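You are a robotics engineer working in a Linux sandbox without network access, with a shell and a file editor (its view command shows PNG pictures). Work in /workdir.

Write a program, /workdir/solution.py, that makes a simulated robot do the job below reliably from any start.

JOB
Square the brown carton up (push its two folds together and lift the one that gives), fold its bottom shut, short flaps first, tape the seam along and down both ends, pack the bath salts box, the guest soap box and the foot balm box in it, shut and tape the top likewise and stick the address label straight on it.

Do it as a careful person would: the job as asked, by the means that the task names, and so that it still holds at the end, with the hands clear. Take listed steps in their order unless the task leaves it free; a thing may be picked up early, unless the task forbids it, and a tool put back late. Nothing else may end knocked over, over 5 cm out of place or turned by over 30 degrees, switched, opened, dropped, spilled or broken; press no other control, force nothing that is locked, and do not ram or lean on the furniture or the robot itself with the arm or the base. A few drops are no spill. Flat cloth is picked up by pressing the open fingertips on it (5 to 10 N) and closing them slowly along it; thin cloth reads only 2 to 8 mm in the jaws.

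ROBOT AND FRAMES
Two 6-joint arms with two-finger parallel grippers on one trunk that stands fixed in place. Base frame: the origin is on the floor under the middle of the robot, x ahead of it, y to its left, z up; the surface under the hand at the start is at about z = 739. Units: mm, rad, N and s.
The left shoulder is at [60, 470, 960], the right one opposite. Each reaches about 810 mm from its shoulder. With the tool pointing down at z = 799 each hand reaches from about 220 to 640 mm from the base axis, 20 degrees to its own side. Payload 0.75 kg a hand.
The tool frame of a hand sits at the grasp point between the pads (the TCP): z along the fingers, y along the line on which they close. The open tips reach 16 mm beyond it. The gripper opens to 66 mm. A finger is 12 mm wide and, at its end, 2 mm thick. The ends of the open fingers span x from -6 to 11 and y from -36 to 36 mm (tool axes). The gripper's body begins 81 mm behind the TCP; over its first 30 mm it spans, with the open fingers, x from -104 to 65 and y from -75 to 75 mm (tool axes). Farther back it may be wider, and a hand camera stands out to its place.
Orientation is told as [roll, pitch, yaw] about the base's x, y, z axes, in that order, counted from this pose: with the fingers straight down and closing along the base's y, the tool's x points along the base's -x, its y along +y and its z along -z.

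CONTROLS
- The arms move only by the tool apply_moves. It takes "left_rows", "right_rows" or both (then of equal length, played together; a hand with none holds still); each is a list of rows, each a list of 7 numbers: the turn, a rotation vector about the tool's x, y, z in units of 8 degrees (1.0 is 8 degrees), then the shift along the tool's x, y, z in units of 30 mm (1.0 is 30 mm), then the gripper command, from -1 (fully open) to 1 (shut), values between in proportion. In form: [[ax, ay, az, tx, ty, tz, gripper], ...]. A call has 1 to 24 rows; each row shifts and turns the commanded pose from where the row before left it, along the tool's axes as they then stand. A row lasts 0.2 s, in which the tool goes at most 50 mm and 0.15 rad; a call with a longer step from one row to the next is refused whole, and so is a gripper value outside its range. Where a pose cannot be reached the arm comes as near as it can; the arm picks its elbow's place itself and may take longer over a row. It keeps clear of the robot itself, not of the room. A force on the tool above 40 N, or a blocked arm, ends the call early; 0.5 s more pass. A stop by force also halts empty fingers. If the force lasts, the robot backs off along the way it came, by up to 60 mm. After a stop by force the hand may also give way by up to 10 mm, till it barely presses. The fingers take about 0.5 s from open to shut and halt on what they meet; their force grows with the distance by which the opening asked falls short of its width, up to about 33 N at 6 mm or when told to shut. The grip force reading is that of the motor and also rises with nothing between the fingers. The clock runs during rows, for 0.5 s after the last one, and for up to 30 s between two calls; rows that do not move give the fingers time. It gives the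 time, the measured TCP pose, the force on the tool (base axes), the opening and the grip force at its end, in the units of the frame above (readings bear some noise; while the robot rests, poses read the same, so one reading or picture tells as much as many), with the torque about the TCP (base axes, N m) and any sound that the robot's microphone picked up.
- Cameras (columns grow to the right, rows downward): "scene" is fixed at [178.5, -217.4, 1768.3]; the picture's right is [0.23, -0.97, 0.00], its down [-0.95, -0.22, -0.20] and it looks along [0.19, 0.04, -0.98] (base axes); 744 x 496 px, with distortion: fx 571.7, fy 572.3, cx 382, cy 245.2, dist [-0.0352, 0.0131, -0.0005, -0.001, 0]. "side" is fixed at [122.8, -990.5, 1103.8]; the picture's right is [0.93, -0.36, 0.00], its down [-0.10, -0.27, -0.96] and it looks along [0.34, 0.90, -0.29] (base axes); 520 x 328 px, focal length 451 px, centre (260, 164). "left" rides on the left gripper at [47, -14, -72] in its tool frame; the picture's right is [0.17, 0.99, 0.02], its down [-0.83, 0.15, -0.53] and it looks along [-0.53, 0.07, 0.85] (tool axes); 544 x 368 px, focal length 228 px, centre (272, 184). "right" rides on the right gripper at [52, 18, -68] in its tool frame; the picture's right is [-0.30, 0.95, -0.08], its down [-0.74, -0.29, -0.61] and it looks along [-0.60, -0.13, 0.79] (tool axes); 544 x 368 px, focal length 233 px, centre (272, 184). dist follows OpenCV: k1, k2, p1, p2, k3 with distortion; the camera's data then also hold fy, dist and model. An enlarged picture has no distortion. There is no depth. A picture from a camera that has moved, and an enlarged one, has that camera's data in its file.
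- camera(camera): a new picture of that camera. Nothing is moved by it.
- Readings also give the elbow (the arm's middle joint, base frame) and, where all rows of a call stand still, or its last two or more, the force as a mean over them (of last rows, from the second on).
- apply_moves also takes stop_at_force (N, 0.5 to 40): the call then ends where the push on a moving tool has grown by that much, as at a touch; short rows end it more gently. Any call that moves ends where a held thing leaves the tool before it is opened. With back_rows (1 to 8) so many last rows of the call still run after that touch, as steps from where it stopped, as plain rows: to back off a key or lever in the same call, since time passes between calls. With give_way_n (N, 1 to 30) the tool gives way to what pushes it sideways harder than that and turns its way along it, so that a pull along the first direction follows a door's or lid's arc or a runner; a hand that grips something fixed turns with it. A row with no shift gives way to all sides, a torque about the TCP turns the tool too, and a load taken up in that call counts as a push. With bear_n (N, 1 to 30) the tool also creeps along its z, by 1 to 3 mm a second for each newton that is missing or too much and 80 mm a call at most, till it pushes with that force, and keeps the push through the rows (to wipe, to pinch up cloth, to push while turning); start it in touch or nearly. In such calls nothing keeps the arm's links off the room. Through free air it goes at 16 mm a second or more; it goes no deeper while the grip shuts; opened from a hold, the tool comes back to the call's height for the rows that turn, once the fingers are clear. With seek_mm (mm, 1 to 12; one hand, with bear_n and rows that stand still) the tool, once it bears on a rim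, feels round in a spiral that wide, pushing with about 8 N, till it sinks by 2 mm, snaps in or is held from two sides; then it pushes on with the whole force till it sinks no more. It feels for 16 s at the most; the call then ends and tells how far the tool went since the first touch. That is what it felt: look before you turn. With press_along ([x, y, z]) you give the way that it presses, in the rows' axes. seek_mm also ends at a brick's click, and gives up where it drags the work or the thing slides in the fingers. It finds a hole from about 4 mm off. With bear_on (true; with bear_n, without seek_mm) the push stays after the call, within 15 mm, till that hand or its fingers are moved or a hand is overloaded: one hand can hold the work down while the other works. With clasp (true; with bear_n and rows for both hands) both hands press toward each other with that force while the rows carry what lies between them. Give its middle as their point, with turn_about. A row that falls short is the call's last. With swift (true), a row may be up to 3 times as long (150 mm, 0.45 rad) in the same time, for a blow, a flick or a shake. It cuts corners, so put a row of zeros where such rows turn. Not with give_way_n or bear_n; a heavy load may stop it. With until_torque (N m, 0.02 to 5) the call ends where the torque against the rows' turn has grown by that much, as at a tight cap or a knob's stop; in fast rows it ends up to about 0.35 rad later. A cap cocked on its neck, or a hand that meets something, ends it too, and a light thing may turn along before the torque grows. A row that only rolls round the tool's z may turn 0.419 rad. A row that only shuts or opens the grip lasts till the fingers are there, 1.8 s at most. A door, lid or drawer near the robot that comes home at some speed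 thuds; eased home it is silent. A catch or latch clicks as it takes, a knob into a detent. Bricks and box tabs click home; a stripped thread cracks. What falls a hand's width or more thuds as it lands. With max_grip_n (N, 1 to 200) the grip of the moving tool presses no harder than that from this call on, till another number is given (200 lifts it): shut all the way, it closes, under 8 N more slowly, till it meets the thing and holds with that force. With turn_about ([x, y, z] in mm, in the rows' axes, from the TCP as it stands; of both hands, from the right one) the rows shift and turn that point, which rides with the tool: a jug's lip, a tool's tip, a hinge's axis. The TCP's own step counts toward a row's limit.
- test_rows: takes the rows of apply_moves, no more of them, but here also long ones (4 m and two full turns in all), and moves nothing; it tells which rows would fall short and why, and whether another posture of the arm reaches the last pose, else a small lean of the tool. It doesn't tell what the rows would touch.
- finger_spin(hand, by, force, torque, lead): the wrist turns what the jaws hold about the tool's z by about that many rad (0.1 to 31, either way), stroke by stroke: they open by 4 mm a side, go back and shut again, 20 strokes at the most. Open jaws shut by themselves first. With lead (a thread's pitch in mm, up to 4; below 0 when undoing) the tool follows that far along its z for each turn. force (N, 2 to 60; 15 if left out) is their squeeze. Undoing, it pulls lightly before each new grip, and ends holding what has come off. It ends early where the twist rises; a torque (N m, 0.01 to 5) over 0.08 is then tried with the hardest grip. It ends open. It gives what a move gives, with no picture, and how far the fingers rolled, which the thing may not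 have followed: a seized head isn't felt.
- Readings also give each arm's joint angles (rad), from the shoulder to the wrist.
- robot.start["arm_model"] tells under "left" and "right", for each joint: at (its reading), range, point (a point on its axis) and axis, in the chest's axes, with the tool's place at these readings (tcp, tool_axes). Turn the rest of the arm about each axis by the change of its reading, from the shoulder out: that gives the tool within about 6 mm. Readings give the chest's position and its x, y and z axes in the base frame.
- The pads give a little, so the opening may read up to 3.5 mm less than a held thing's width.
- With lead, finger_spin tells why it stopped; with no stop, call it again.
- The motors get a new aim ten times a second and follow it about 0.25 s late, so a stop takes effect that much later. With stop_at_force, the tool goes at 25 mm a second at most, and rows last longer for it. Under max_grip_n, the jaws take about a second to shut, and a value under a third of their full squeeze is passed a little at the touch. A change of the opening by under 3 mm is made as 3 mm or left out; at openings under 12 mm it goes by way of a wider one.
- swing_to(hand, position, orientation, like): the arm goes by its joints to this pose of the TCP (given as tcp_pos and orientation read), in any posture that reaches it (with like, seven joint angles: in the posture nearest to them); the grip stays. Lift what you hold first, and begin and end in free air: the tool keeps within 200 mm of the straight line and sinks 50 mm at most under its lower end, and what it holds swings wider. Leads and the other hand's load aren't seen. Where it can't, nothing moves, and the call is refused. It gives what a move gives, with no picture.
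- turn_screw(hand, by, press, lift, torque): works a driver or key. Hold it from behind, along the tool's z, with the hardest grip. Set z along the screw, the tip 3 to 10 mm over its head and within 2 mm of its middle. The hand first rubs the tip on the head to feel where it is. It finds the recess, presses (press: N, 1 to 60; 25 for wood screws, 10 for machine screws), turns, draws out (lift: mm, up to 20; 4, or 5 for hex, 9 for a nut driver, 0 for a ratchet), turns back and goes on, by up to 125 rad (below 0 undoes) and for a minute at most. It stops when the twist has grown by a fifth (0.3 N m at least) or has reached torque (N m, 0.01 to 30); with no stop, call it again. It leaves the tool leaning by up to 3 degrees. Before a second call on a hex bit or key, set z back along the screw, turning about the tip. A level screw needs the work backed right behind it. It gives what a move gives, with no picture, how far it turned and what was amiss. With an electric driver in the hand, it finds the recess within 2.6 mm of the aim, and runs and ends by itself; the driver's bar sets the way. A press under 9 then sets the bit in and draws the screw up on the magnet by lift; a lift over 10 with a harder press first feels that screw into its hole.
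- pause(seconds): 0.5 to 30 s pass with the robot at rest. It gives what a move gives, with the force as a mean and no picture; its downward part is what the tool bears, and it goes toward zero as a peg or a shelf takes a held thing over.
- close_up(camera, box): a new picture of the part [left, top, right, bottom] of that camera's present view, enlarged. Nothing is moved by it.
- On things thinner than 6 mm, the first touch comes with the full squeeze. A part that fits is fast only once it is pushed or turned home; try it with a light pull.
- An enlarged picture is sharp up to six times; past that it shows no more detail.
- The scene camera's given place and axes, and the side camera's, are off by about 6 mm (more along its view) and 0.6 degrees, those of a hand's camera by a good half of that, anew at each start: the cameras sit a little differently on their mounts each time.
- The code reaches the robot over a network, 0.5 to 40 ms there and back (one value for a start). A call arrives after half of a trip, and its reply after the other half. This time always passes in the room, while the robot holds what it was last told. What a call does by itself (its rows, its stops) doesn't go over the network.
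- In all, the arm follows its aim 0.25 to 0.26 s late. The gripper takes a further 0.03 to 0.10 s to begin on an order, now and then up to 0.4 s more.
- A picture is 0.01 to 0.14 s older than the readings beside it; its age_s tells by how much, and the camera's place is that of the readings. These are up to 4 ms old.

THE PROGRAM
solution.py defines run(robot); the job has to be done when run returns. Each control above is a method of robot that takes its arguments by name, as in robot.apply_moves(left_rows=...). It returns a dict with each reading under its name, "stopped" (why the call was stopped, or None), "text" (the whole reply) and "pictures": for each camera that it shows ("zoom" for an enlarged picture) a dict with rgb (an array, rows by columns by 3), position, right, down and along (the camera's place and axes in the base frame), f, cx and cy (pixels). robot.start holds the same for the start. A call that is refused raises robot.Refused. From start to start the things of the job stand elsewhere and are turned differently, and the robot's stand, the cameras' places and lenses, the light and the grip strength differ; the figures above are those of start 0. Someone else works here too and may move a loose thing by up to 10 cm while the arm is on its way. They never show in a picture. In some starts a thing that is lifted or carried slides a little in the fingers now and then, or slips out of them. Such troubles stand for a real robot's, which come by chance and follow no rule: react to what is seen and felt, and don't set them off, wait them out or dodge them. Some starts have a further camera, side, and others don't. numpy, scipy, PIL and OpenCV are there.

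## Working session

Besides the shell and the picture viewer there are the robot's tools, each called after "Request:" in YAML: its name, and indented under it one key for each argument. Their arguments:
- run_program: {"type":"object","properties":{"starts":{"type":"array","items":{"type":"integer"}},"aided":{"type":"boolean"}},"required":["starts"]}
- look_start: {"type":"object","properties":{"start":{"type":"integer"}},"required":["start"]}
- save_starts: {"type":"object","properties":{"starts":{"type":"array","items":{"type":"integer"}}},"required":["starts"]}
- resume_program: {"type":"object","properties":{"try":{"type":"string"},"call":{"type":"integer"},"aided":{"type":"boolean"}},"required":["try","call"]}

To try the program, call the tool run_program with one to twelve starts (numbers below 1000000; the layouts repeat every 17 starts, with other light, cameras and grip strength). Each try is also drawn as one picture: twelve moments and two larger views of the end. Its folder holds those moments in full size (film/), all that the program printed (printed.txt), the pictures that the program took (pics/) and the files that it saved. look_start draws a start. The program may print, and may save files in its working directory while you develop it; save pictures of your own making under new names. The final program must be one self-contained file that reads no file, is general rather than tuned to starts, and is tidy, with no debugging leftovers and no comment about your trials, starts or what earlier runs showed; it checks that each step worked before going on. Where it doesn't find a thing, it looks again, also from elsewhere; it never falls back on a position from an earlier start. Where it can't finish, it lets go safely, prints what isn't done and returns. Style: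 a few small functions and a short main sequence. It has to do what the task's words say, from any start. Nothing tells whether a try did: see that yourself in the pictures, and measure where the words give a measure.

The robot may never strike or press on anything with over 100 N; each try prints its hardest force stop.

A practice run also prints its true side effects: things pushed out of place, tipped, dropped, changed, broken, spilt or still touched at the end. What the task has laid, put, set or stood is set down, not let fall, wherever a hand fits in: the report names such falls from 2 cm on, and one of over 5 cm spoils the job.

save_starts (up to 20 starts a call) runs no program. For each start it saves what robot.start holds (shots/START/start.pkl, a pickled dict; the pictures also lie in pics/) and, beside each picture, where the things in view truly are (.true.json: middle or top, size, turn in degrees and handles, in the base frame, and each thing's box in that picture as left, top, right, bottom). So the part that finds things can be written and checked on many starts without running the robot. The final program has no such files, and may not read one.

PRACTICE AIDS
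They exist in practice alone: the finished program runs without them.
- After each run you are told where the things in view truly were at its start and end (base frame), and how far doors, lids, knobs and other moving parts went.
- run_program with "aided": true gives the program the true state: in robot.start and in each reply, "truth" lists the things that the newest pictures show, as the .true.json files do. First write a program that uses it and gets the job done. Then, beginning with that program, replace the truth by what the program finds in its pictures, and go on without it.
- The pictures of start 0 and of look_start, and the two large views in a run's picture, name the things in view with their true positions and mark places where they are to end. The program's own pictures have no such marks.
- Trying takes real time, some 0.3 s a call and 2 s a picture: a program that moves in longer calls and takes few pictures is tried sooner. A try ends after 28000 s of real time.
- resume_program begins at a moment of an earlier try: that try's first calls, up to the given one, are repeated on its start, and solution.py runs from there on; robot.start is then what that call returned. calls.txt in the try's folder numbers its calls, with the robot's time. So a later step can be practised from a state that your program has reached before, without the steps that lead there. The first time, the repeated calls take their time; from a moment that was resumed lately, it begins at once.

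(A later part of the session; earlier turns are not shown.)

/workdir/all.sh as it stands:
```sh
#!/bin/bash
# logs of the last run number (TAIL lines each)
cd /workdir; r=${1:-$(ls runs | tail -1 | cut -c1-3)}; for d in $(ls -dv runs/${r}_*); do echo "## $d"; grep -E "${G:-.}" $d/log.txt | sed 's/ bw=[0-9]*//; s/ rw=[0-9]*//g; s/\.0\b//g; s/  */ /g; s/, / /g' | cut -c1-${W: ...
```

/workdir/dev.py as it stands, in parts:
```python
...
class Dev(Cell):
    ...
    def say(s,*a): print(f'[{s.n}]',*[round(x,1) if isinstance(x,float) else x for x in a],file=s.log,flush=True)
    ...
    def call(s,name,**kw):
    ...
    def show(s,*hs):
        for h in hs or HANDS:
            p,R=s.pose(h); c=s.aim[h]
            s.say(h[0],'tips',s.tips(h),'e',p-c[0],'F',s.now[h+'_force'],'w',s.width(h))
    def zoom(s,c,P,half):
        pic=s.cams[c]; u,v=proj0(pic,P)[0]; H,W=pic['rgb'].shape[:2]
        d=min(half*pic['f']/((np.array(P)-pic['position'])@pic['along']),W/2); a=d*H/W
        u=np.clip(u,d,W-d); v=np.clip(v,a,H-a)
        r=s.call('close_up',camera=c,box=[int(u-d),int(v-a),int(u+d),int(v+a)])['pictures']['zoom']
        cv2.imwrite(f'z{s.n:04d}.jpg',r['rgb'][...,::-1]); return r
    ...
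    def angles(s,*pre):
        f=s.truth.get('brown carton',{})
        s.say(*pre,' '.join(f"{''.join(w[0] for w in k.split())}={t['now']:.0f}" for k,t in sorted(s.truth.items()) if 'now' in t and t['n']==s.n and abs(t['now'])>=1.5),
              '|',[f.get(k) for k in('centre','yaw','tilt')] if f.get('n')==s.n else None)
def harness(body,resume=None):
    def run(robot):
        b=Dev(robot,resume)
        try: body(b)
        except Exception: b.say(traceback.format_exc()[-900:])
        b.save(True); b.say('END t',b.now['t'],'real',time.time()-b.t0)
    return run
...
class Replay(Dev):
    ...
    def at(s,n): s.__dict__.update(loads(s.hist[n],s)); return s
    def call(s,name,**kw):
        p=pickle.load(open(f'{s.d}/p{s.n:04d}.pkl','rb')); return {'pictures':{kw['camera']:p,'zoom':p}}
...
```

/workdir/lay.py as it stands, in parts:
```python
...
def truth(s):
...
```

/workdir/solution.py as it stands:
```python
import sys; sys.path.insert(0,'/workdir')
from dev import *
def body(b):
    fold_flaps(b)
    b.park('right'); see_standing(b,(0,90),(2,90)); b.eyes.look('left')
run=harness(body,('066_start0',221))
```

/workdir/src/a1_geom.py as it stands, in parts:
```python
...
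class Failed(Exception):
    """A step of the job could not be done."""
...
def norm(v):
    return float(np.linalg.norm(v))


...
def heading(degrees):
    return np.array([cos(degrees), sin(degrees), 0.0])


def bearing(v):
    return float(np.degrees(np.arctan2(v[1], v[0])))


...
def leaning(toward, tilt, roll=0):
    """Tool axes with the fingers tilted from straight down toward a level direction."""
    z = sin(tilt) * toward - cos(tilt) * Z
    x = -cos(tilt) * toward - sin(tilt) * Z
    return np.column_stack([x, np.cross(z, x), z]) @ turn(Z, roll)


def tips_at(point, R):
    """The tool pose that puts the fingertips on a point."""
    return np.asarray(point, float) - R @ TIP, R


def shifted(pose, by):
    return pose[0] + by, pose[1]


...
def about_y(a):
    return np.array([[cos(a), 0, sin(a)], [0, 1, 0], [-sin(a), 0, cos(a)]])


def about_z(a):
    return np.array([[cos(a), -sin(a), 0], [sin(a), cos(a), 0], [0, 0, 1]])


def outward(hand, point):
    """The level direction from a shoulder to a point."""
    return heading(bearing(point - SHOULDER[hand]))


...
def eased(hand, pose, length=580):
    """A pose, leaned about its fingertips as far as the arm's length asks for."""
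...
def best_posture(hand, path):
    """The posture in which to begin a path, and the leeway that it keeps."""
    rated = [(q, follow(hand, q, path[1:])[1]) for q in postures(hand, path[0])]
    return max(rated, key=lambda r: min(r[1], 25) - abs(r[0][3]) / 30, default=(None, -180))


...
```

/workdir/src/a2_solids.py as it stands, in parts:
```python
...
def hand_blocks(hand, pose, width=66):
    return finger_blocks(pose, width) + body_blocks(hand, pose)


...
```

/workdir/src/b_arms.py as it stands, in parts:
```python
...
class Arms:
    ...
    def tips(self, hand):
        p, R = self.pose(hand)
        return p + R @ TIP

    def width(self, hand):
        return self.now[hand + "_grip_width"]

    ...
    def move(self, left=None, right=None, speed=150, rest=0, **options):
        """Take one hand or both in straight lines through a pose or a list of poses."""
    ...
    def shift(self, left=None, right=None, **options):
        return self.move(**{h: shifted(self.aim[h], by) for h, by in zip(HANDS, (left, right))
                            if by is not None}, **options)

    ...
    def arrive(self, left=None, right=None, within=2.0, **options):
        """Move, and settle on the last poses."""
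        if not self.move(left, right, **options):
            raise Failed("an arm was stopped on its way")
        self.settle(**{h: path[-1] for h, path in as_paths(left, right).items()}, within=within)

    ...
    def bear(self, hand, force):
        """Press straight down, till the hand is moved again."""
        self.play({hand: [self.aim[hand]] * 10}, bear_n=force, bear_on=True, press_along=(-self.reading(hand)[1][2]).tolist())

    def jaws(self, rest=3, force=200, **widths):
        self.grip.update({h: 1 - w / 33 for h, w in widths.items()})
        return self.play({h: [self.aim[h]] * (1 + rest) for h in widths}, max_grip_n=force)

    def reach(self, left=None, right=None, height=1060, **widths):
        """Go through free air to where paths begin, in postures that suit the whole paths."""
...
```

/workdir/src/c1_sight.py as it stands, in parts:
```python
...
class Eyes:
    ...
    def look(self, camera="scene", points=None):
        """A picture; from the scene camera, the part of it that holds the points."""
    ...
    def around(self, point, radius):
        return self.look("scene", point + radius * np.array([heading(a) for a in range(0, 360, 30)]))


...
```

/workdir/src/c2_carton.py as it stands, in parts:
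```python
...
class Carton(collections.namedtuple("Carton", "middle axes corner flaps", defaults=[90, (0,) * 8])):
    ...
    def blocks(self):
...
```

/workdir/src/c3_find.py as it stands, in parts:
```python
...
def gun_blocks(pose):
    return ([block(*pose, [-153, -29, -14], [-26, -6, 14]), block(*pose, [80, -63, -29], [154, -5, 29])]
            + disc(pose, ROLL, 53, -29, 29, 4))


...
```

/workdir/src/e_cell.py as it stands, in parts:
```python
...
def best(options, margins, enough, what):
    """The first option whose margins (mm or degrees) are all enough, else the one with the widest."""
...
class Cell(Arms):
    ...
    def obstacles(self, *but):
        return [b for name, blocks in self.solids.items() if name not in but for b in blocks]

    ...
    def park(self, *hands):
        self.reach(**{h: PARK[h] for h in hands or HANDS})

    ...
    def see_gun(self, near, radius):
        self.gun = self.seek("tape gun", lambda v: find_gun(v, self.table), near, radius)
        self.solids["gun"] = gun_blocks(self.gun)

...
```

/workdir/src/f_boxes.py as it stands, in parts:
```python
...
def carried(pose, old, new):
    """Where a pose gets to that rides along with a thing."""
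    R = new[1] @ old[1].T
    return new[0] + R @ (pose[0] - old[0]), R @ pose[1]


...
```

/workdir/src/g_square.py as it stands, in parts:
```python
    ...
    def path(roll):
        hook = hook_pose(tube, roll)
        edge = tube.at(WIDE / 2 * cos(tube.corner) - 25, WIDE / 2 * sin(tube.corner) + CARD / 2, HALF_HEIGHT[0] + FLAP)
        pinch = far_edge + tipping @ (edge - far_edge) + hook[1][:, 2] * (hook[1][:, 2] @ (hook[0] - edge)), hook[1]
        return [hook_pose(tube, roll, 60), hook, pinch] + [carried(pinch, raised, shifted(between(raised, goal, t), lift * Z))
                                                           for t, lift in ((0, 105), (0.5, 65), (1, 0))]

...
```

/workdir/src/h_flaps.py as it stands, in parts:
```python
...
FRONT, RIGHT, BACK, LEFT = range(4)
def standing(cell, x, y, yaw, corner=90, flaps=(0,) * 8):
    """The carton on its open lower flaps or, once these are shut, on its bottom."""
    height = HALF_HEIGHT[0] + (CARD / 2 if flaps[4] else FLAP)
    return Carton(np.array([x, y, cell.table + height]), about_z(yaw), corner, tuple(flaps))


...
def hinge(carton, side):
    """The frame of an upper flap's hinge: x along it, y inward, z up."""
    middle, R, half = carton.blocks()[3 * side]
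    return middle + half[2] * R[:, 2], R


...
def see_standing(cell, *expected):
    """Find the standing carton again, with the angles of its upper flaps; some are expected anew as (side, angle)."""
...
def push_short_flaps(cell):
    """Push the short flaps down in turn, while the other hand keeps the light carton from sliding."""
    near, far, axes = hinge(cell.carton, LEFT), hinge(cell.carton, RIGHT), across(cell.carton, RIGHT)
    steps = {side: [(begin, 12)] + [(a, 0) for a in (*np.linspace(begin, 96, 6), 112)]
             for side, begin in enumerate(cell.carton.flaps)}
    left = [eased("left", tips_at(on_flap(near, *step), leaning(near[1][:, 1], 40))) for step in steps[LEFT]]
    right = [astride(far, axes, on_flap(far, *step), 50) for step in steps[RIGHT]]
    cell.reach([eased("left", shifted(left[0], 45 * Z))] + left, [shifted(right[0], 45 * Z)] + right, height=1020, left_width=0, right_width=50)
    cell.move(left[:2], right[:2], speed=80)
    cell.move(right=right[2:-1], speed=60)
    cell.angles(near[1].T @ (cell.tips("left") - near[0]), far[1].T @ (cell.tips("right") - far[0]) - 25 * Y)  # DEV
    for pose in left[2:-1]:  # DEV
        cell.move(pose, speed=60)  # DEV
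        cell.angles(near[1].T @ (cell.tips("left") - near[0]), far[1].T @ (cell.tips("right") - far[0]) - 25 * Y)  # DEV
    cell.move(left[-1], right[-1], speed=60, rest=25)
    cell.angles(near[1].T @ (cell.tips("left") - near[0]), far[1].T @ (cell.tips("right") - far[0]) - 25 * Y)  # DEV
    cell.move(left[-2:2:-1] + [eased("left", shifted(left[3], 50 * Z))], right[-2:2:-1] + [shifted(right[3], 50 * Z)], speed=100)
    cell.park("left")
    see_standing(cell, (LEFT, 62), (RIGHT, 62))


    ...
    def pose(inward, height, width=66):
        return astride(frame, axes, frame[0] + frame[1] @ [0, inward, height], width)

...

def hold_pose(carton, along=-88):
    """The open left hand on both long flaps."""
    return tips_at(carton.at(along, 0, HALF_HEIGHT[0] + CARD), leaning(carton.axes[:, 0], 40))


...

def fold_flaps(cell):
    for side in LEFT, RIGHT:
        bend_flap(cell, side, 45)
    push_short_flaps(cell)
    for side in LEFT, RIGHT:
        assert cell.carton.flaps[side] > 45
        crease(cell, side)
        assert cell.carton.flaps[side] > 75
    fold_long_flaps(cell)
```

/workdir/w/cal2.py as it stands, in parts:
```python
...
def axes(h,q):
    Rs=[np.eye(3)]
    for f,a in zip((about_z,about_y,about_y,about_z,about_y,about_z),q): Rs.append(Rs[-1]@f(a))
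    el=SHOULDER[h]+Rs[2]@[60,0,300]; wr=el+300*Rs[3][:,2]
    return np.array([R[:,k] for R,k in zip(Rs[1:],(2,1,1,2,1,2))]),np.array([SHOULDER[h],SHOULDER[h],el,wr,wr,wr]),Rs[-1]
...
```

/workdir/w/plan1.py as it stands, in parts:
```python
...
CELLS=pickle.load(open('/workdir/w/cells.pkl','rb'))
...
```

```bash
cd /workdir && for r in 041 042 043; do echo "#### $r"; tail -n +4 runs/${r}_start8/solution.py | cut -c1-200; sed 's/\.0\b//g; s/  */ /g; s/, / /g; s/ [bl]w=[0-9]*//g; s/ rw=[0-9]*//; s/ [lr]bf=[0-9]*//g' runs/${r}_start8/log.txt | cut -c1-130 | tail -13; done
```

```text
#### 041
def over(b,amax):
    C,ex,n,up,th=tcarton(b); ex=heading(bearing(ex)); n=np.cross(Z,ex)
    def fl(s,a,out=3):
        r=np.interp(a,[45,90,120],[50,42,28])
        i=s*ex; p=C-108*i+46.7*Z+r*(cos(a)*Z+sin(a)*i)+out*(sin(a)*Z-cos(a)*i)
        return tips_at(p,leaning(i,np.interp(a,[45,120],[20,8 if s>0 else 0]),-90*s))
    A=list(range(45,amax+1,15))
    L=[fl(1,45,25)]+[fl(1,a) for a in A]; R=[fl(-1,45,25)]+[fl(-1,a) for a in A]
    b.reach([shifted(L[0],50*Z)]+L,[shifted(R[0],50*Z)]+R,height=1070,left_width=0,right_width=0); b.move(L[0],R[0]); b.settle(L[0],R[0])
    b.move(L[1:4],R[1:4]); b.move(right=R[4:]); b.angles('R'); b.move(left=L[4:]); b.shift(right=-10*Z); b.call('pause',seconds=5); b.shift(0*Z); b.angles('over',amax); b.show(); b.move(left=L[3]); b.
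def longs(b):
    C,ex,n,up,th=tcarton(b); ex=heading(bearing(ex)); n=np.cross(Z,ex)
    def fl(s,a,out=3):
        r=np.interp(a,[45,90],[62,48])
        i=s*n; p=C-75*i+50.5*Z+r*(cos(a)*Z+sin(a)*i)+out*(sin(a)*Z-cos(a)*i)
        if s>0: return tips_at(p,leaning(i,40,0))
        return tips_at(p-10*ex,leaning(heading(-92),45,0))
    A=list(range(0,106,15))
    L=[fl(-1,0,22)]+[fl(-1,a,-25*cos(min(a,90))) for a in A]; R=[fl(1,0,22)]+[fl(1,a) for a in A]
    b.reach(L,R,height=1070,right_width=66); b.settle(L[0],R[0])
    for k in range(2,9):
        assert b.move(L[k],R[k],speed=80); b.angles('cmd',A[k-1])
        if k==3 and b.truth['front bottom flap']['now']+b.truth['back bottom flap']['now']<30:
            b.show(); b.move(L[0],R[0]); b.shift(40*Z,40*Z); return False
    b.show(); b.zoom('scene',C+60*Z,200)
    return True
def body(b):
    ex=heading(-52)
    for k in range(9):
        b.shift(right=-3*Z+2*ex); b.angles('deeper')
        if b.truth['right bottom flap']['now']>146: break
    b.show(); b.call('pause',seconds=6)
    b.shift(22*Z+10*ex,22*Z-10*ex); b.shift(25*Z,30*Z); b.angles('rel')
    b.shift(40*Z-30*ex,80*Z+10*ex); b.angles('later')
    if not longs(b):
        over(b,180); longs(b)
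run=harness(body,('038_start8',97))
[103] r tips [ 468. -145.2 877.4] e [-6. 9.6 5.4] F [0.3 2.4 4.4] w 0
[106] rel bbf=-2 | [[363 -144 866] -52 90]
[107] later bbf=-2 | [[363 -144 866] -52 90]
[111] cmd 15 bbf=8 btf=2 fbf=13 | [[366 -152 866] -49 90]
[112] cmd 30 bbf=10 btf=4 fbf=26 | [[368 -150 866] -49 90]
[113] cmd 45 bbf=11 btf=3 fbf=45 ftf=2 | [[367 -151 866] -49 90]
[114] cmd 60 bbf=10 btf=3 fbf=64 ftf=3 | [[367 -151 866] -49 90]
[115] cmd 75 bbf=11 fbf=79 ftf=6 | [[363 -155 865] -49 90]
[116] cmd 90 bbf=11 btf=-2 fbf=90 ftf=8 | [[361 -156 865] -49 90]
[117] cmd 105 bbf=11 btf=-2 fbf=90 ftf=8 | [[361 -156 865] -49 90]
[117] l tips [479.7 -52.4 923.7] e [36.6 22. 19.4] F [6 7 14.5] w 0
[117] r tips [ 404.8 -110.8 928.7] e [ 0.7 5.6 21.2] F [-5.5 -4.1 17.9] w 65.9
[118] END t 181 real 31.1
#### 042
def body(b):
    C,ex,n,up,th=tcarton(b); ex=heading(bearing(ex)); n=np.cross(Z,ex); RL=leaning(heading(-92),45,0)
    def fl(a,out=3):
        i=-n; p=C-75*i+50.5*Z+60*(cos(a)*Z+sin(a)*i)+out*(sin(a)*Z-cos(a)*i)
        return tips_at(p-25*ex,RL)
    b.move(left=shifted(b.pose('left'),25*n),right=shifted(b.aim['right'],50*ex-8*n-8*Z)); b.move(left=fl(0,20)); b.settle(left=fl(0,20)); b.angles()
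    for a in (0,12,24,36,48,60,72,84,92):
        assert b.track(left=fl(a)); b.angles(a,hgap(b,b.pose('left'),b.pose('right'))); b.show('left')
    b.call('pause',seconds=5)
    b.grip['left']=-1.; b.move(left=tips_at(C+54*Z-25*ex-30*Z,RL),rest=3); b.angles(); b.show()
    p=b.tips('left'); b.shift(left=-n*((p-C)@n)); b.shift(right=60*Z-60*n+30*ex); b.angles(); b.show('left')
    b.zoom('scene',C+60*Z,200); b.say(b.truth.keys())
run=harness(body,('041_start8',117))
[130] 72 -6 bbf=44 fbf=90 ftf=6 | [[379 -175 865] -48 90]
[130] l tips [ 378.4 -103.9 948.2] e [-15.9 -14.9 16.3] F [1 -8.1 10.4] w 0
[131] 84 6 bbf=61 fbf=90 ftf=-3 | [[388 -167 866] -48 90]
[131] l tips [ 380.8 -102.2 930.6] e [-51.5 -37.7 21.8] F [-7.6 -6.2 12] w 0
[132] 92 15 bbf=67 fbf=90 ftf=-10 | [[405 -157 864] -51 91]
[132] l tips [403.6 -94.9 921.6] e [-64.2 -52.6 26.6] F [-16.2 -0.7 14.3] w 0
[134] bbf=68 fbf=90 ftf=-8 rtf=2 | [[413 -152 865] -64 91]
[134] l tips [405.8 -98.5 918.9] e [ 0.2 -8.4 29.1] F [-0.8 -0.2 15.6] w 65.3
[134] r tips [ 441.3 -151.3 927.3] e [10.1 8. 27.4] F [3.6 4.1 17.7] w 65.9
[136] bbf=68 btf=15 fbf=90 ftf=-4 | [[408 -154 865] -65 91]
[136] l tips [ 400.8 -102. 919.4] e [ -8.9 -15.5 29.6] F [1.5 -5.1 15.8] w 65.9
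[137] dict_keys(['brown carton' 'bath salts box' 'inside' 'guest soap box' 'foot balm box' 'address label' 'front bottom flap' 'le
[137] END t 203.3 real 29
#### 043
def body(b):
    C,ex,n,up,th=tcarton(b); ex=heading(bearing(ex)); n=np.cross(Z,ex); RL=leaning(heading(-92),45,0); F=np.array([ex,n,Z])
    def rep(t): b.angles(t,F@(b.tips('left')-C),F@(b.tips('right')-C),F@b.now['left_force'])
    b.move(left=tips_at(C+60*Z-25*ex+5*n,RL),speed=60); rep(1)
    b.move(left=tips_at(C+25*Z-25*ex+14*n,RL),speed=60); rep(2)
    b.call('pause',seconds=5); b.zoom('scene',C+60*Z,200)
    for k in range(3):
        y=(b.tips('left')-C)@n
        b.grip['left']=max(-1,1-(k+1)*1.); b.shift(left=-n*np.clip(y,-14,14),rest=2); rep('open')
    b.shift(right=60*Z-60*n+30*ex); rep('free')
    b.zoom('scene',C+60*Z,200); b.say(b.truth['red tape gun'])
run=harness(body,('042_start8',128))
[129] 1 [-24.6 7.4 63.2] [ 2.1 -14.8 62.2] [-10.6 0.4 3.8] bbf=85 btf=-2 fbf=90 ftf=6 | [[379 -176 865] -48 90]
[130] 2 [-15.6 11.7 56.9] [ 2.1 -14.8 62.2] [ 3.4 -0.8 16.1] bbf=90 btf=-2 fbf=90 ftf=6 | [[379 -176 865] -48 90]
[133] open [-14.6 11.3 56.2] [ 2.2 -14.8 62. ] [ 2.5 1.9 15.2] bbf=90 btf=-2 fbf=90 ftf=6 | [[379 -176 865] -48 90]
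[134] open [-11.8 24.3 56.2] [ 2.1 -15.1 62. ] [-3.8 5.9 18. ] bbf=90 btf=-2 fbf=90 ftf=6 | [[379 -176 865] -48 90]
[135] open [-11.5 24.5 55.9] [ 2.4 -15.2 61.9] [-15.9 8.9 18.2] bbf=90 btf=-2 fbf=90 ftf=6 | [[379 -176 865] -48 90]
[136] free [-13.3 -5.2 54.7] [ 56.1 -87.8 88.7] [-3.8 3.5 15.1] bbf=90 btf=-5 fbf=90 ftf=19 | [[363 -198 862] -47 89]
[137] {'name': 'red tape gun' 'centre': [737 -369 768] 'size': [307 125 58] 'yaw': -11 'tilt': 0 'foot_top_z': [739 797] 'handles'
[137] END t 203.3 real 20.9
```

```bash
cd /workdir && python3 - <<'E'
s=open('src/h_flaps.py').read()
a=s.index('def hold_pose'); b=s.index('def fold_flaps')
s=s[:a]+'''def hold_pose(carton, along=-80):
    """The open left hand on both long flaps."""
    return eased("left", tips_at(carton.at(along, 0, HALF_HEIGHT[0] + CARD), leaning(carton.axes[:, 0], 44)))


def fold_long_flaps(cell):
    """Push both long flaps down at once; the left hand, whose arm gives sideways, aims ahead. It ends holding both."""
    far, near = hinge(cell.carton, BACK), hinge(cell.carton, FRONT)
    left = [eased("left", tips_at(far[0] + far[1] @ [14, *place], leaning(heading(cell.carton.yaw - 35), 62))) for place in
            ((-24, 105), (-16, 58), (-2, 58), (30, 57), (44, 55), (54, 50), (63, 42), (67, 28), (68, 8), (66, -20))]
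    right = [tips_at(near[0] + near[1] @ [40, *place], leaning(near[1][:, 1], 40)) for place in
             ((-24, 105), (-16, 58), (-4, 58), (8, 57), (19, 55), (29, 51), (42, 41), (53, 27), (60, 8), (60, -12))]
    cell.reach(left + [hold_pose(cell.carton)], right, height=1020, left_width=0, right_width=66)
    cell.move(left[:3], right[:3], speed=70)  # DEV
    for poses in zip(left[3:], right[3:]):  # DEV
        cell.move(*poses, speed=70)  # DEV
        cell.angles(far[1].T @ (cell.tips("left") - far[0]), near[1].T @ (cell.tips("right") - near[0]))  # DEV
    cell.call("pause", seconds=8)
    cell.show()  # DEV
    hold = hold_pose(see_standing(cell, (FRONT, 90), (BACK, 90)))
    cell.shift(85 * Z, speed=80)
    cell.grip["left"] = -1
    cell.move([shifted(hold, h * Z) for h in (55, 4)], speed=80)
    cell.bear("left", 16)
    cell.shift(right=80 * Z)
    cell.angles("held", cell.carton.axes.T @ (cell.tips("left") - cell.carton.middle)); cell.show()  # DEV


'''+s[b:]
s=s.replace("cell.move(left[-1], right[-1], speed=60, rest=25)","cell.move(shifted(left[-1], -15 * Z), right[-1], speed=60, rest=25)")
open('src/h_flaps.py','w').write(s)
E
cat > solution.py <<'E'
import sys; sys.path.insert(0,'/workdir')
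from dev import *
def body(b):
    fold_long_flaps(b)
    b.park('right'); see_standing(b,(0,90),(2,90)); b.eyes.look('left')
run=harness(body,('075_start0',274))
E
python3 dry.py
```

```text
dry t=26 calls=15 arm-arm 14 fold_long_flaps:145<body:4
  arm-arm 20 fold_long_flaps:150<body:4
  arm-arm 25 fold_long_flaps:152<body:4
```

Request:
resume_program:
  try: "075_start0"
  call: 274
  aided: true

```text
start 0: the program ran to its end; ended at 494 s after 18 calls; force stops 0; side effects: gift carton back bottom is still touched; gift carton front bottom is still touched; picture: runs/076_start0/film.png
truly, at the start (base frame, mm): brown carton middle [380.0, -240.0, 741.0], turned -55.0 degrees; bath salts box middle [356.0, 133.0, 757.0], turned 112.0 degrees; brown carton inside top [344.0, -265.0, 817.0], turned -55.0 degrees; guest soap box middle [286.0, -2.0, 753.0], turned -20.0 degrees; foot balm box middle [250.0, 121.0, 755.0], turned -87.0 degrees; address label middle [499.0, 56.0, 814.0], turned -52.0 degrees; brown carton back bottom flap middle [393.0, -413.0, 750.0], turned to 0.0 degrees (shut 90.0, open 0.0); label feeder middle [519.0, 72.0, 776.0], turned -52.0 degrees; brown carton back wall middle [466.0, -363.0, 750.0], turned to 178.0 degrees (shut 90.0, open 0.0); brown carton right bottom flap middle [416.0, -440.0, 743.0], turned to -0.0 degrees (shut 90.0, open 0.0); brown carton front bottom flap middle [307.0, -290.0, 741.0], turned to 0.0 degrees (shut 90.0, open 0.0); brown carton left bottom flap middle [290.0, -259.0, 747.0], turned to 0.0 degrees (shut 90.0, open 0.0); brown carton left top flap middle [430.0, -162.0, 747.0], turned to 0.0 degrees (shut 90.0, open 0.0); brown carton left wall middle [360.0,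 -211.0, 747.0], turned to 2.0 degrees (shut 90.0, open 0.0); brown carton back top flap middle [539.0, -312.0, 750.0], turned to 0.0 degrees (shut 90.0, open 0.0); brown carton front top flap middle [453.0, -189.0, 741.0], turned to 0.0 degrees (shut 90.0, open 0.0)
truly, at the end (base frame, mm): brown carton middle [368.0, -242.0, 865.0], turned -44.0 degrees; bath salts box middle [356.0, 133.0, 757.0], turned 112.0 degrees; brown carton inside top [421.0, -187.0, 910.0], turned -44.0 degrees; guest soap box middle [379.0, 299.0, 753.0], turned 180.0 degrees; foot balm box middle [250.0, 121.0, 755.0], turned -87.0 degrees; address label middle [499.0, 56.0, 814.0], turned -52.0 degrees; brown carton left bottom flap middle [369.0, -139.0, 912.0], turned to 90.2 degrees (shut 90.0, open 0.0); brown carton left wall middle [342.0, -112.0, 865.0], turned to 87.5 degrees (shut 90.0, open 0.0); brown carton front bottom flap middle [394.0, -215.0, 916.0], turned to 90.3 degrees (shut 90.0, open 0.0); brown carton back bottom flap middle [452.0, -163.0, 916.0], turned to 90.3 degrees (shut 90.0, open 0.0); brown carton back wall middle [478.0, -136.0, 865.0], turned to 92.5 degrees (shut 90.0, open 0.0); brown carton left top flap middle [342.0, -111.0, 780.0], turned to -0.2 degrees (shut 90.0, open 0.0); brown carton right bottom flap middle [477.0, -239.0, 912.0], turned to 90.2 degrees (shut 90.0, open 0.0); brown carton front top flap middle [367.0, -243.0, 776.0], turned to -0.7 degrees (shut 90.0, open 0.0); brown carton right wall middle [504.0, -267.0, 865.0], turned to 87.5 degrees (shut 90.0, open 0.0); brown carton right top flap middle [504.0, -267.0, 780.0], turned to 0.0 degrees (shut 90.0, open 0.0)
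truly, parts that move: brown carton back bottom flap turns from 90 (shut) to 0 (open) degrees: 0 at the start, -1.1 to 90.3 on the way, 90.3 at the end; brown carton back wall turns from 90 (shut) to 0 (open) degrees: 178 at the start, 92.5 to 178 on the way, 92.5 at the end; brown carton right bottom flap turns from 90 (shut) to 0 (open) degrees: -0 at the start, -0 to 150.8 on the way, 90.2 at the end; brown carton front bottom flap turns from 90 (shut) to 0 (open) degrees: 0 at the start, -0.1 to 90.3 on the way, 90.3 at the end; brown carton left bottom flap turns from 90 (shut) to 0 (open) degrees: 0 at the start, 0 to 148.9 on the way, 90.2 at the end; brown carton left top flap turns from 90 (shut) to 0 (open) degrees: 0 at the start, -0.2 to 0 on the way, -0.2 at the end; brown carton left wall turns from 90 (shut) to 0 (open) degrees: 2 at the start, 2 to 87.5 on the way, 87.5 at the end; brown carton back top flap turns from 90 (shut) to 0 (open) degrees: 0 at the start, 0 to 6.3 on the way, 2.4 at the end
```

```bash
cd /workdir && TAIL=60 W=170 ./all.sh
```

```text
## runs/076_start0
[277] [ 7.7 1.2 56.5] [41.7 5.7 55.3] bbf=9 fbf=9 lbf=89 lw=87 rbf=90 | [[357 -243 865] -44 90]
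[278] [ 3.7 1.2 55.9] [42.6 15.9 53. ] bbf=13 fbf=14 lbf=89 lw=87 rbf=90 | [[364 -242 865] -44 90]
[279] [ 0.9 4.2 54.9] [43.8 24.9 49.7] bbf=17 fbf=23 lbf=89 lw=87 rbf=90 | [[366 -243 865] -44 90]
[280] [-0. 16.3 50.5] [43.8 38.9 41.3] bbf=30 fbf=40 lbf=89 lw=87 rbf=90 | [[366 -244 865] -44 90]
[281] [ 0.7 29.2 39.3] [43.9 51. 29.7] bbf=50 fbf=58 lbf=89 lw=87 rbf=90 | [[366 -243 865] -44 90]
[282] [11.5 64.3 15.1] [44.1 60.9 12.7] bbf=83 btf=3 fbf=80 lbf=90 lw=87 rbf=90 | [[368 -242 865] -44 90]
[283] [ 8.6 61.6 5.5] [44.3 65.9 4.5] bbf=90 btf=6 fbf=90 ftf=-4 lbf=90 lw=88 rbf=90 | [[371 -239 865] -44 90]
[284] l tips [ 413.4 -174.7 923.7] e [ 7. -0.2 25. ] F [0.5 1.3 13.4] w 0
[284] r tips [ 428.3 -225. 922.7] e [ 6.9 1.2 16.2] F [-1.2 -2.5 16.6] w 65.5
[285] seen [ 423.3 -187.4 -43.8 88.1 82. 88.5 88. 92.9] [87.7] [ 426.5 -185.5 865. ] bbf=90 btf=6 fbf=90 ftf=-4 lbf=90 lw=88 rbf=90 | [[371 -239 865] -44 90]
[289] held [-72.7 -3.6 55.2] bbf=90 btf=2 fbf=90 lbf=90 lw=88 rbf=90 | [[368 -242 865] -44 90]
[289] l tips [ 368.3 -139.8 922.7] e [ 0.3 -0.7 -0.1] F [1 -2.7 16.9] w 65.8
[289] r tips [ 421. -228.6 985.3] e [-0. -2. -0.8] F [0.4 0.3 -3.8] w 65.5
[291] seen [ 419.7 -190.5 -43.7 87.5 90. 86. 87.2 16. ] [87.2] [ 423. -189.2 865. ] bbf=90 btf=2 fbf=90 lbf=90 lw=88 rbf=90 | [[368 -242 865] -44 90]
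[292] END t 494 real 48.9
```

```bash
cd /workdir
cat w/plan1.py | head -30; cat > src/i_tape.py <<'E'


# ---------------------------------------------------------------- taping

HANDLE, DROOP = np.array([-46, -18, -3]), 28


def gun_grasp(gun, tilt, twist=0):
    return gun[0] + gun[1] @ HANDLE, gun[1] @ leaning(heading(twist), tilt, 180)


def gun_lift(gun, tilt, twist):
    """From the grasp up; the hand comes upright before the nose leaves the table, so that the gun droops no more than it must."""
    grasp, upright = gun_grasp(gun, tilt, twist), gun_grasp(gun, 0, twist)
    out = norm((grasp[0] - SHOULDER["right"])[:2])
    return [grasp] + [shifted(upright, height * Z + (np.clip(out, least, most) - out) * outward("right", grasp[0]))
                      for height, least, most in ((95, 0, 570), (200, 300, 530))]


def plan_lift(cell):
    def margins(path):
        yield from cell.margins("right", [above_gun(path)] + path, cell.obstacles("gun", "trunk"), 50)
        yield gap(hand_blocks("right", path[0], 50), TRUNK) - 18

    return best((gun_lift(cell.gun, tilt, twist) for tilt in (0, 10, 20, 28, 36, -12, -24) for twist in (0, 7, -7, 14, -14)),
                margins, 8, "grasp the tape gun")


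def above_gun(path):
    return shifted(path[0], -70 * path[0][1][:, 2])
E
cat > w/gun1.py <<'E'
import sys; sys.path[:0]=['/workdir','/workdir/w']
from plan1 import *
for s,c in enumerate(CELLS):
    try:
        p=plan_lift(c); M=c.gun[1].T@p[0][1]
        print(s,c.gun[0][:2].round(),round(bearing(c.gun[1][:,0])),'r',round(norm((p[0][0]-SHOULDER['right'])[:2])),'tilt',round(bearing([-M[2,2],M[0,2]])),'tw',round(bearing(M[:,0])),best_posture('right',p)[0].round(),np.round(list(c.margins('right',p,c.obstacles('gun'),50))))
    except Failed as e: print(s,e,c.gun[0],bearing(c.gun[1][:,0]))
E
python3 w/gun1.py
```

```text
import sys; sys.path.insert(0,'/workdir')
from dev import *
import lay
GUN={0:(458,-566,3),1:(477,-505,19),3:(576,-534,-19),4:(439,-536,-44),8:(737,-369,-11),10:(428,-641,-37),13:(508,-493,-38)}
def fake(s):
    st=pickle.load(open(f'/workdir/shots/{s}/start.pkl','rb')); T={**lay.truth(s+17),**lay.truth(s)}
    class R: start=st
    c=Cell(R); t=T['brown carton']; c.table=t['centre'][2]-2; c.flat=np.array([*t['centre'][:2],t['yaw']]); V=[View(pickle.load(open(f'/workdir/shots/{k}/start.pkl','rb'))['pictures']['scene']) for k in(s,s+17)]
    for v in V: v.hiding=[]
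    c.outline=cv2.convexHull(np.vstack([find_table(v,c.table) for v in V])); c.solids['leaflet']=find_leaflet(V[0],c.table) or find_leaflet(V[1],c.table)
    g=T.get('red tape gun'); g=(*g['centre'][:2],g['yaw']) if g else GUN.get(s)
    c.gun=(np.array([*g[:2],c.table+29]),about_z(g[2])) if g else find_gun(V[0],c.table) or find_gun(V[1],c.table); c.solids['gun']=gun_blocks(c.gun)
    l=T['address label']; c.label=np.array(l['centre']),about_z(l['yaw']+90); c.solids['feeder']=[block(*c.label,[-33,-60,-75],[85,60,0]),label_block(c.label)]
    for k in BOXES: x=T[k+' box']; c.solids[k]=[(np.array(x['centre']),about_z(x['yaw']),np.array(x['size'])/2)]
    del c.robot; c.now={k:v for k,v in st.items() if k!='pictures'}; return c
if not os.path.exists('/workdir/w/cells.pkl'): pickle.dump([fake(s) for s in range(17)],open('/workdir/w/cells.pkl','wb'))
CELLS=pickle.load(open('/workdir/w/cells.pkl','rb'))
import dev
_best=dev.best
def loud(options,margins,enough,what):
    try: c=_best(options,margins,enough,what)
    except Failed: dev.LAST='NONE'; raise
    m=list(margins(c)); dev.LAST='%.0f@%d'%(min(m),np.argmin(m)); return c
dev.best=loud
if __name__=='__main__':
  for s,c in enumerate(CELLS):
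    t=time.time(); g=squaring_spot(c); print(s,c.flat,g,dev.LAST,'%.1fs'%(time.time()-t),'gun',c.gun[0][:2].round(),round(bearing(c.gun[1][:,0])),'edge',round(c.on_table([400,-170])))
0 [ 458. -566.] 3 r 372 tilt 0 tw 0 [-18.  26. 116.   0.  38. 159.] [ 21.  97. 128. 207.]
1 [ 477. -505.] 19 r 385 tilt 0 tw 0 [-10.  29. 112.   0.  38. 151.] [ 29.  97. 153. 211.]
2 [ 371. -536.] 29 r 298 tilt 0 tw 0 [-20.  19. 132.   0.  28. 131.] [ 21.  57. 105. 131.]
3 [ 576. -534.] -19 r 471 tilt 0 tw 0 [  -8.   39.   89.    0.   51. -169.] [ 11.  97. 192. 236.]
4 [ 439. -536.] -44 r 337 tilt 0 tw 0 [  -8.   22.  124.    0.   34. -144.] [ 27.  97. 123. 168.]
5 [ 498. -561.] -47 r 400 tilt 0 tw 0 [ -10.   31.  109.    0.   41. -143.] [ 34.  97. 187. 206.]
6 [ 516. -483.] -6 r 409 tilt 0 tw -7 [  -4.   30.  106.    0.   44. -171.] [  9.  97. 182. 204.]
7 [ 568. -510.] 35 r 487 tilt 0 tw 0 [-10.  43.  84.   0.  53. 136.] [ 32.  97. 174. 202.]
8 [ 737. -369.] -11 r 635 tilt 20 tw 0 [  11.   60.   50.   -9.   51. -154.] [ 15.  82. 142. 177.]
9 [ 404. -446.] -48 r 303 tilt 0 tw 0 [   9.   19.  131.    0.   30. -123.] [ 23.  94. 112. 142.]
10 [ 428. -641.] -37 r 357 tilt 0 tw 0 [ -26.   26.  119.    0.   35. -169.] [ 11.  97. 104. 157.]
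11 [ 354. -632.] 3 r 309 tilt 0 tw 0 [-36.  21. 130.   0.  29. 141.] [ 22.  33. 103. 121.]
12 [ 572. -415.] 79 r 521 tilt 0 tw 0 [  1.  49.  73.   0.  58. 102.] [ 26.  97. 151. 159.]
13 [ 508. -493.] -38 r 401 tilt 0 tw 0 [  -1.   31.  109.    0.   41. -143.] [ 34.  97. 136. 168.]
14 [ 518. -662.] -15 r 454 tilt 0 tw 0 [-26.  38.  94.   0.  48. 169.] [ 11.  97. 192. 210.]
15 [ 394. -602.] 32 r 349 tilt 0 tw 0 [-29.  25. 121.   0.  34. 119.] [ 27.  97. 111. 148.]
16 [ 466. -524.] -37 r 360 tilt 0 tw 0 [  -6.   25.  118.    0.   37. -149.] [ 30.  97. 141. 195.]
```

```bash
cd /workdir && cat >> src/i_tape.py <<'E'


ORIGIN = np.zeros(3), np.eye(3)
END, TOP = LONG / 2 + CARD + 12, HALF_HEIGHT[0] + CARD + 12


def gun_at(carton, along, height, lean, aside=0):
    """The upright gun with its roller at a place by the seam; the lean is positive with the handle ahead."""
    R = about_z(carton.yaw) @ about_y(-lean) @ np.column_stack([-Z, X, -Y])
    return carton.at(along, aside, height) - R @ ROLLER, R


def holding(cell, gun):
    """The pose of the right hand that brings the gun in it into a pose."""
    return carried(cell.gun_hold, ORIGIN, gun)


def pick_gun(cell):
    for _ in range(4):
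        cell.see_gun(cell.gun[0], 260)
        path = plan_lift(cell)
        cell.reach(right=[above_gun(path)] + path, right_width=66, height=1000)
        cell.arrive(right=path[0], speed=80)
        cell.jaws(right=0)
        if 15 < cell.width("right") < 28:
            cell.move(right=path[1:], speed=80, rest=3)
            cell.gun_hold, cell.solids["gun"] = gun_grasp(ORIGIN, DROOP), []
            return
        cell.jaws(right=66)
        cell.move(right=above_gun(path))
        cell.park("right")
    raise Failed("the tape gun could not be picked up")


def drooping(cell):
    """Where the gun hangs between lying and upright: beside the carton, with its nose toward the robot."""
    return np.array([490, -430, 1030]), about_z(cell.carton.yaw + 90) @ DOWN
E
cat > w/gun2.py <<'E'
import sys; sys.path[:0]=['/workdir','/workdir/w']
from plan1 import *
c=CELLS[0]; c.gun_hold=gun_grasp(ORIGIN,float(sys.argv[1]))
for fl in ((90,)*4+(0,)*4,(90,)*8):
  C=standing(c,*map(float,sys.argv[2:5]),90,fl)
  L1=hand_blocks('left',hold_pose(C,-75)); L2=hand_blocks('left',tips_at(C.at(25,40,54),leaning(heading(C.yaw-30),55)),0)
  for w,L in(((155,20,-40),L1),((112,20,-40),L1),((115,60,-40),L1),((105,60,-30),L1),((80,55,-10),L1),((50,55,0),L1),((20,55,10),L1),((-70,55,10),L2),((-70,55,30),L2),((-110,55,35),L2),((-122,60,55),L2),((-115,40,62),L2),((-115,0,62),L2),((-115,0,35),L2),((-170,30,35),L2)):
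    g=gun_at(C,*w); h=holding(c,g); B=hand_blocks('right',h,22); G=gun_blocks(g); q,m=best_posture('right',[h])
    print(w,h[0].round(),q if q is None else q.round().astype(int),round(m),'left',round(gap(B,L)),round(gap(G,L)),'trunk',round(gap(B+G,TRUNK)),'leaf',round(gap(B+G,c.solids['leaflet'])),'roll-carton',round(gap(G[2:],C.blocks())))
E
python3 w/gun2.py 28 423 -189 -44
cat > solution.py <<'E'
import sys; sys.path.insert(0,'/workdir')
from dev import *
def body(b):
    b.carton=b.carton._replace(flaps=(90,)*4+(0,)*4)
    pick_gun(b)
    def pic():
        g=carried(ORIGIN,b.gun_hold,b.pose('right')); b.eyes.around(g[0]+g[1]@[50,0,0],150); b.say(b.truth['red tape gun'],g[0]); b.show('right')
    pic()
    b.reach(right=drooping(b),height=1030); pic()
    b.move(right=[holding(b,gun_at(b.carton,*w)) for w in((170,80,-20),(160,30,-40))],rest=2); pic()
    b.eyes.look('left'); b.eyes.look('right'); b.zoom('side',b.carton.at(160,0,60),170)
run=harness(body,('076_start0',292))
E
python3 dry.py
```

```text
(155, 20, -40) [ 642. -396. 1009.] [-11  36  71  73  71 -58] 34 left 255 185 trunk 312 leaf 43 roll-carton 100
(112, 20, -40) [ 611. -366. 1009.] [ -8  29  83  76  67 -62] 41 left 222 152 trunk 299 leaf 56 roll-carton 59
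(115, 60, -40) [ 613. -368. 1049.] [ -8  27  79  73  69 -55] 43 left 218 129 trunk 301 leaf 67 roll-carton 63
(105, 60, -30) [ 589. -345. 1072.] [ -4  18  86  70  62 -61] 50 left 197 138 trunk 295 leaf 89 roll-carton 57
(80, 55, -10) [ 529. -288. 1101.] [  7   2 101  63  44 -68] 32 left 133 134 trunk 278 leaf 119 roll-carton 46
(50, 55, 0) [ 485. -244. 1109.] [ 18  -7 109  54  31 -64] 19 left 93 105 trunk 258 leaf 139 roll-carton 54
(20, 55, 10) [ 439. -201. 1112.] [ 32 -12 114  26  18 -40] 6 left 59 73 trunk 245 leaf 164 roll-carton 59
(-70, 55, 10) [ 375. -138. 1112.] [ 50 -14 115 -28  18  20] 6 left 31 -18 trunk 180 leaf 209 roll-carton 59
(-70, 55, 30) [ 328.  -93. 1100.] [ 69  -8 115 -71  36  51] 24 left 70 -24 trunk 188 leaf 228 roll-carton 66
(-110, 55, 35) [ 288.  -54. 1094.] [ 78  -2 110 -75  46  55] 34 left 82 -12 trunk 162 leaf 257 roll-carton 66
(-122, 60, 55) [ 240.   -8. 1061.] [ 90  11 104 -85  63  53] 51 left 118 -9 trunk 137 leaf 275 roll-carton 68
(-115, 40, 62) [ 234.   -2. 1023.] [ 91  17 106 -89  67  55] 53 left 122 4 trunk 119 leaf 277 roll-carton 50
(-115, 0, 62) [234.  -2. 983.] [  91   21  108   88  -67 -117] 38 left 125 11 trunk 80 leaf 265 roll-carton 29
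(-115, 0, 35) [ 284.  -51. 1039.] [ 79   2 116 -85  45  69] 33 left 74 -18 trunk 121 leaf 247 roll-carton 11
(-170, 30, 35) [ 245.  -13. 1069.] [ 86   5 105 -77  53  61] 41 left 115 31 trunk 112 leaf 280 roll-carton 62
(155, 20, -40) [ 642. -396.  934.] [-11  42  75  77  68 -68] 28 left 255 185 trunk 294 leaf 11 roll-carton 100
(112, 20, -40) [ 611. -366.  934.] [ -8  36  87  80  65 -74] 34 left 222 152 trunk 299 leaf 36 roll-carton 59
(115, 60, -40) [ 613. -368.  974.] [ -8  32  85  78  66 -67] 38 left 218 129 trunk 301 leaf 52 roll-carton 63
(105, 60, -30) [ 589. -345.  998.] [ -4  23  93  77  59 -74] 47 left 197 138 trunk 295 leaf 59 roll-carton 57
(80, 55, -10) [ 529. -288. 1026.] [  7   6 110  78  39 -88] 27 left 133 134 trunk 278 leaf 89 roll-carton 46
(50, 55, 0) [ 485. -244. 1034.] [ 18  -2 119  80  25 -93] 13 left 93 105 trunk 258 leaf 107 roll-carton 54
(20, 55, 10) [ 439. -201. 1037.] [ 32  -7 124  83   8 -98] -4 left 59 73 trunk 235 leaf 149 roll-carton 59
(-70, 55, 10) [ 375. -138. 1037.] [ 50  -9 126 -84   8  77] -4 left 31 -18 trunk 171 leaf 188 roll-carton 59
(-70, 55, 30) [ 328.  -93. 1026.] [  69   -2  124   87  -34 -102] 22 left 70 -24 trunk 155 leaf 219 roll-carton 66
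(-110, 55, 35) [ 288.  -54. 1019.] [ 78   4 119 -89  45  75] 33 left 82 -12 trunk 122 leaf 244 roll-carton 66
(-122, 60, 55) [240.  -8. 986.] [  90   19  110   89  -63 -113] 42 left 118 -9 trunk 87 leaf 257 roll-carton 68
(-115, 40, 62) [234.  -2. 949.] [  91   26  109   85  -67 -111] 38 left 122 4 trunk 45 leaf 254 roll-carton 50
(-115, 0, 62) [234.  -2. 909.] [  91   31  109   83  -68 -105] 37 left 125 11 trunk 5 leaf 254 roll-carton 29
(-115, 0, 35) [284. -51. 964.] [ 79  11 122  81 -46 -90] 34 left 74 -18 trunk 87 leaf 247 roll-carton 11
(-170, 30, 35) [245. -13. 994.] [ 86  12 112 -87  51  78] 39 left 115 31 trunk 78 leaf 280 roll-carton 62
dry t=23 calls=9 
```

```bash
cd /workdir && sed -i 's/heading(C.yaw-30),55/heading(C.yaw-48),62/' w/gun2.py && python3 w/gun2.py 40 423 -189 -44 | cut -c1-120
```

```text
(155, 20, -40) [ 642. -396. 1009.] [-10  42  55  61  82 -46] 28 left 255 185 trunk 284 leaf 43 roll-carton 100
(112, 20, -40) [ 611. -366. 1009.] [ -7  34  70  62  76 -50] 36 left 222 152 trunk 299 leaf 56 roll-carton 59
(115, 60, -40) [ 613. -368. 1049.] [ -7  33  64  61  80 -44] 37 left 235 129 trunk 301 leaf 67 roll-carton 63
(105, 60, -30) [ 589. -345. 1072.] [ -4  23  73  56  72 -48] 47 left 214 138 trunk 295 leaf 89 roll-carton 57
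(80, 55, -10) [ 529. -288. 1101.] [  8   5  90  44  54 -50] 42 left 146 134 trunk 278 leaf 119 roll-carton 46
(50, 55, 0) [ 485. -244. 1109.] [ 20  -4  99  30  42 -41] 30 left 104 105 trunk 258 leaf 139 roll-carton 54
(20, 55, 10) [ 439. -201. 1112.] [ 34  -9 104   5  34 -19] 22 left 60 73 trunk 245 leaf 164 roll-carton 59
(-70, 55, 10) [ 375. -138. 1112.] [ 51 -10 105 -18  36  10] 24 left 58 12 trunk 180 leaf 209 roll-carton 59
(-70, 55, 30) [ 328.  -93. 1100.] [ 70  -4 104 -53  49  35] 37 left 94 10 trunk 188 leaf 228 roll-carton 66
(-110, 55, 35) [ 288.  -54. 1094.] [ 79   2 100 -59  58  41] 46 left 111 16 trunk 162 leaf 257 roll-carton 66
(-122, 60, 55) [ 240.   -8. 1061.] [ 90  16  93 -72  73  42] 53 left 138 22 trunk 137 leaf 275 roll-carton 68
(-115, 40, 62) [ 234.   -2. 1023.] [ 92  22  94 -77  76  46] 48 left 145 27 trunk 119 leaf 277 roll-carton 50
(-115, 0, 62) [234.  -2. 983.] [ 92  26  97 -79  74  52] 44 left 145 39 trunk 88 leaf 265 roll-carton 29
(-115, 0, 35) [ 284.  -51. 1039.] [ 80   5 106 -66  54  52] 42 left 96 10 trunk 121 leaf 247 roll-carton 11
(-170, 30, 35) [ 245.  -13. 1069.] [ 86   9  95 -61  63  47] 51 left 141 46 trunk 112 leaf 280 roll-carton 62
(155, 20, -40) [ 642. -396.  934.] [-10  46  62  63  76 -56] 24 left 255 185 trunk 282 leaf 11 roll-carton 100
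(112, 20, -40) [ 611. -366.  934.] [ -7  39  76  65  71 -60] 31 left 222 152 trunk 299 leaf 36 roll-carton 59
(115, 60, -40) [ 613. -368.  974.] [ -7  36  72  64  74 -55] 34 left 235 129 trunk 301 leaf 52 roll-carton 63
(105, 60, -30) [ 589. -345.  998.] [ -4  26  83  60  66 -59] 44 left 214 138 trunk 295 leaf 59 roll-carton 57
(80, 55, -10) [ 529. -288. 1026.] [  8   8 101  53  44 -63] 32 left 146 134 trunk 278 leaf 89 roll-carton 46
(50, 55, 0) [ 485. -244. 1034.] [ 20  -1 110  41  31 -55] 19 left 104 105 trunk 258 leaf 107 roll-carton 54
(20, 55, 10) [ 439. -201. 1037.] [ 34  -6 116   8  20 -23] 8 left 60 73 trunk 235 leaf 149 roll-carton 59
(-70, 55, 10) [ 375. -138. 1037.] [ 51  -7 117 -27  23  21] 11 left 58 12 trunk 171 leaf 188 roll-carton 59
(-70, 55, 30) [ 328.  -93. 1026.] [ 70   0 115 -66  41  52] 29 left 94 10 trunk 155 leaf 219 roll-carton 66
(-110, 55, 35) [ 288.  -54. 1019.] [ 79   6 109 -68  52  56] 40 left 111 16 trunk 122 leaf 244 roll-carton 66
(-122, 60, 55) [240.  -8. 986.] [ 90  22  99 -76  70  55] 48 left 138 22 trunk 87 leaf 257 roll-carton 68
(-115, 40, 62) [234.  -2. 949.] [ 92  29  98 -80  73  57] 41 left 145 27 trunk 53 leaf 254 roll-carton 50
(-115, 0, 62) [234.  -2. 909.] [ 92  34  99 -82  73  63] 36 left 145 39 trunk 13 leaf 254 roll-carton 29
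(-115, 0, 35) [284. -51. 964.] [ 80  12 113 -76  49  68] 37 left 96 10 trunk 100 leaf 247 roll-carton 11
(-170, 30, 35) [245. -13. 994.] [ 86  14 103 -68  57  61] 45 left 141 46 trunk 78 leaf 280 roll-carton 62
```

```bash
cd /workdir && cat > w/gun3.py <<'E'
import sys; sys.path[:0]=['/workdir','/workdir/w']
from plan1 import *
c=CELLS[0]; c.gun_hold=gun_grasp(ORIGIN,40)
for wp in ((423,-189,-44),(405,-140,-45),(405,-140,-35),(405,-140,-55)):
 for fl in ((90,)*4+(0,)*4,(90,)*8):
  C=standing(c,*wp,90,fl)
  W=((-70,66,20),(-110,66,35),(-126,55,55),(-126,0,62),(-126,0,38))
  G=[b for w in W for b in gun_blocks(gun_at(C,*w))]; B=[b for w in W for b in hand_blocks('right',holding(c,gun_at(C,*w)),22)]
  out=[]
  for x,y,hd,t,roll in itertools.product((-20,0,20,40),(35,50),(-15,-30,-45,-60),(45,55,65),(0,)):
    p=tips_at(C.at(x,y,54),leaning(heading(C.yaw+hd),t,roll)); m=best_posture('left',[p])[1]
    if m<1: continue
    L=hand_blocks('left',p,0); r=(gap(L,G),gap(L,B)-20,m*5,gap(L[8:],C.blocks()))
    out.append((round(min(r)),x,y,hd,t,np.round(r).astype(int).tolist()))
  print(wp,fl[4],sorted(out)[::-1][:3])
E
python3 w/gun3.py
```

```text
(423, -189, -44) 0 [(16, 0, 50, -45, 65, [18, 55, 58, 16]), (15, -20, 50, -45, 65, [15, 50, 89, 16]), (9, -20, 50, -45, 55, [9, 35, 77, 22])]
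(423, -189, -44) 90 [(16, 0, 50, -45, 65, [18, 55, 25, 16]), (15, -20, 50, -45, 65, [15, 50, 54, 16]), (9, 0, 50, -45, 55, [9, 39, 11, 22])]
(405, -140, -45) 0 [(22, 0, 50, -60, 65, [22, 66, 64, 22]), (21, 0, 50, -60, 55, [21, 55, 55, 32]), (16, 40, 50, -45, 65, [18, 72, 66, 16])]
(405, -140, -45) 90 [(22, 0, 50, -60, 65, [22, 66, 31, 22]), (21, 0, 50, -60, 55, [21, 55, 32, 32]), (16, 40, 50, -45, 65, [18, 72, 33, 16])]
(405, -140, -35) 0 [(30, 20, 50, -60, 55, [30, 68, 83, 32]), (22, 40, 50, -60, 65, [45, 89, 60, 22]), (22, 20, 50, -60, 65, [35, 73, 90, 22])]
(405, -140, -35) 90 [(30, 20, 50, -60, 55, [30, 68, 55, 32]), (22, 40, 50, -60, 65, [45, 89, 27, 22]), (22, 20, 50, -60, 65, [35, 73, 55, 22])]
(405, -140, -55) 0 [(16, 20, 50, -45, 65, [18, 64, 37, 16]), (16, 0, 50, -45, 65, [18, 55, 74, 16]), (15, -20, 50, -45, 65, [15, 50, 100, 16])]
(405, -140, -55) 90 [(16, 0, 50, -45, 65, [18, 55, 40, 16]), (15, -20, 50, -45, 65, [15, 50, 64, 16]), (9, 0, 50, -45, 55, [9, 39, 40, 22])]
```

```bash
cd /workdir && sed -i 's/np.array(\[-46, -18, -3\]), 28/np.array([-46, -18, -3]), 40/; s/gun_grasp(gun, tilt, twist), gun_grasp(gun, 0, twist)/gun_grasp(gun, tilt, twist), gun_grasp(gun, DROOP - 28, twist)/' src/i_tape.py && python3 dry.py
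```

```text
dry t=23 calls=9 
```

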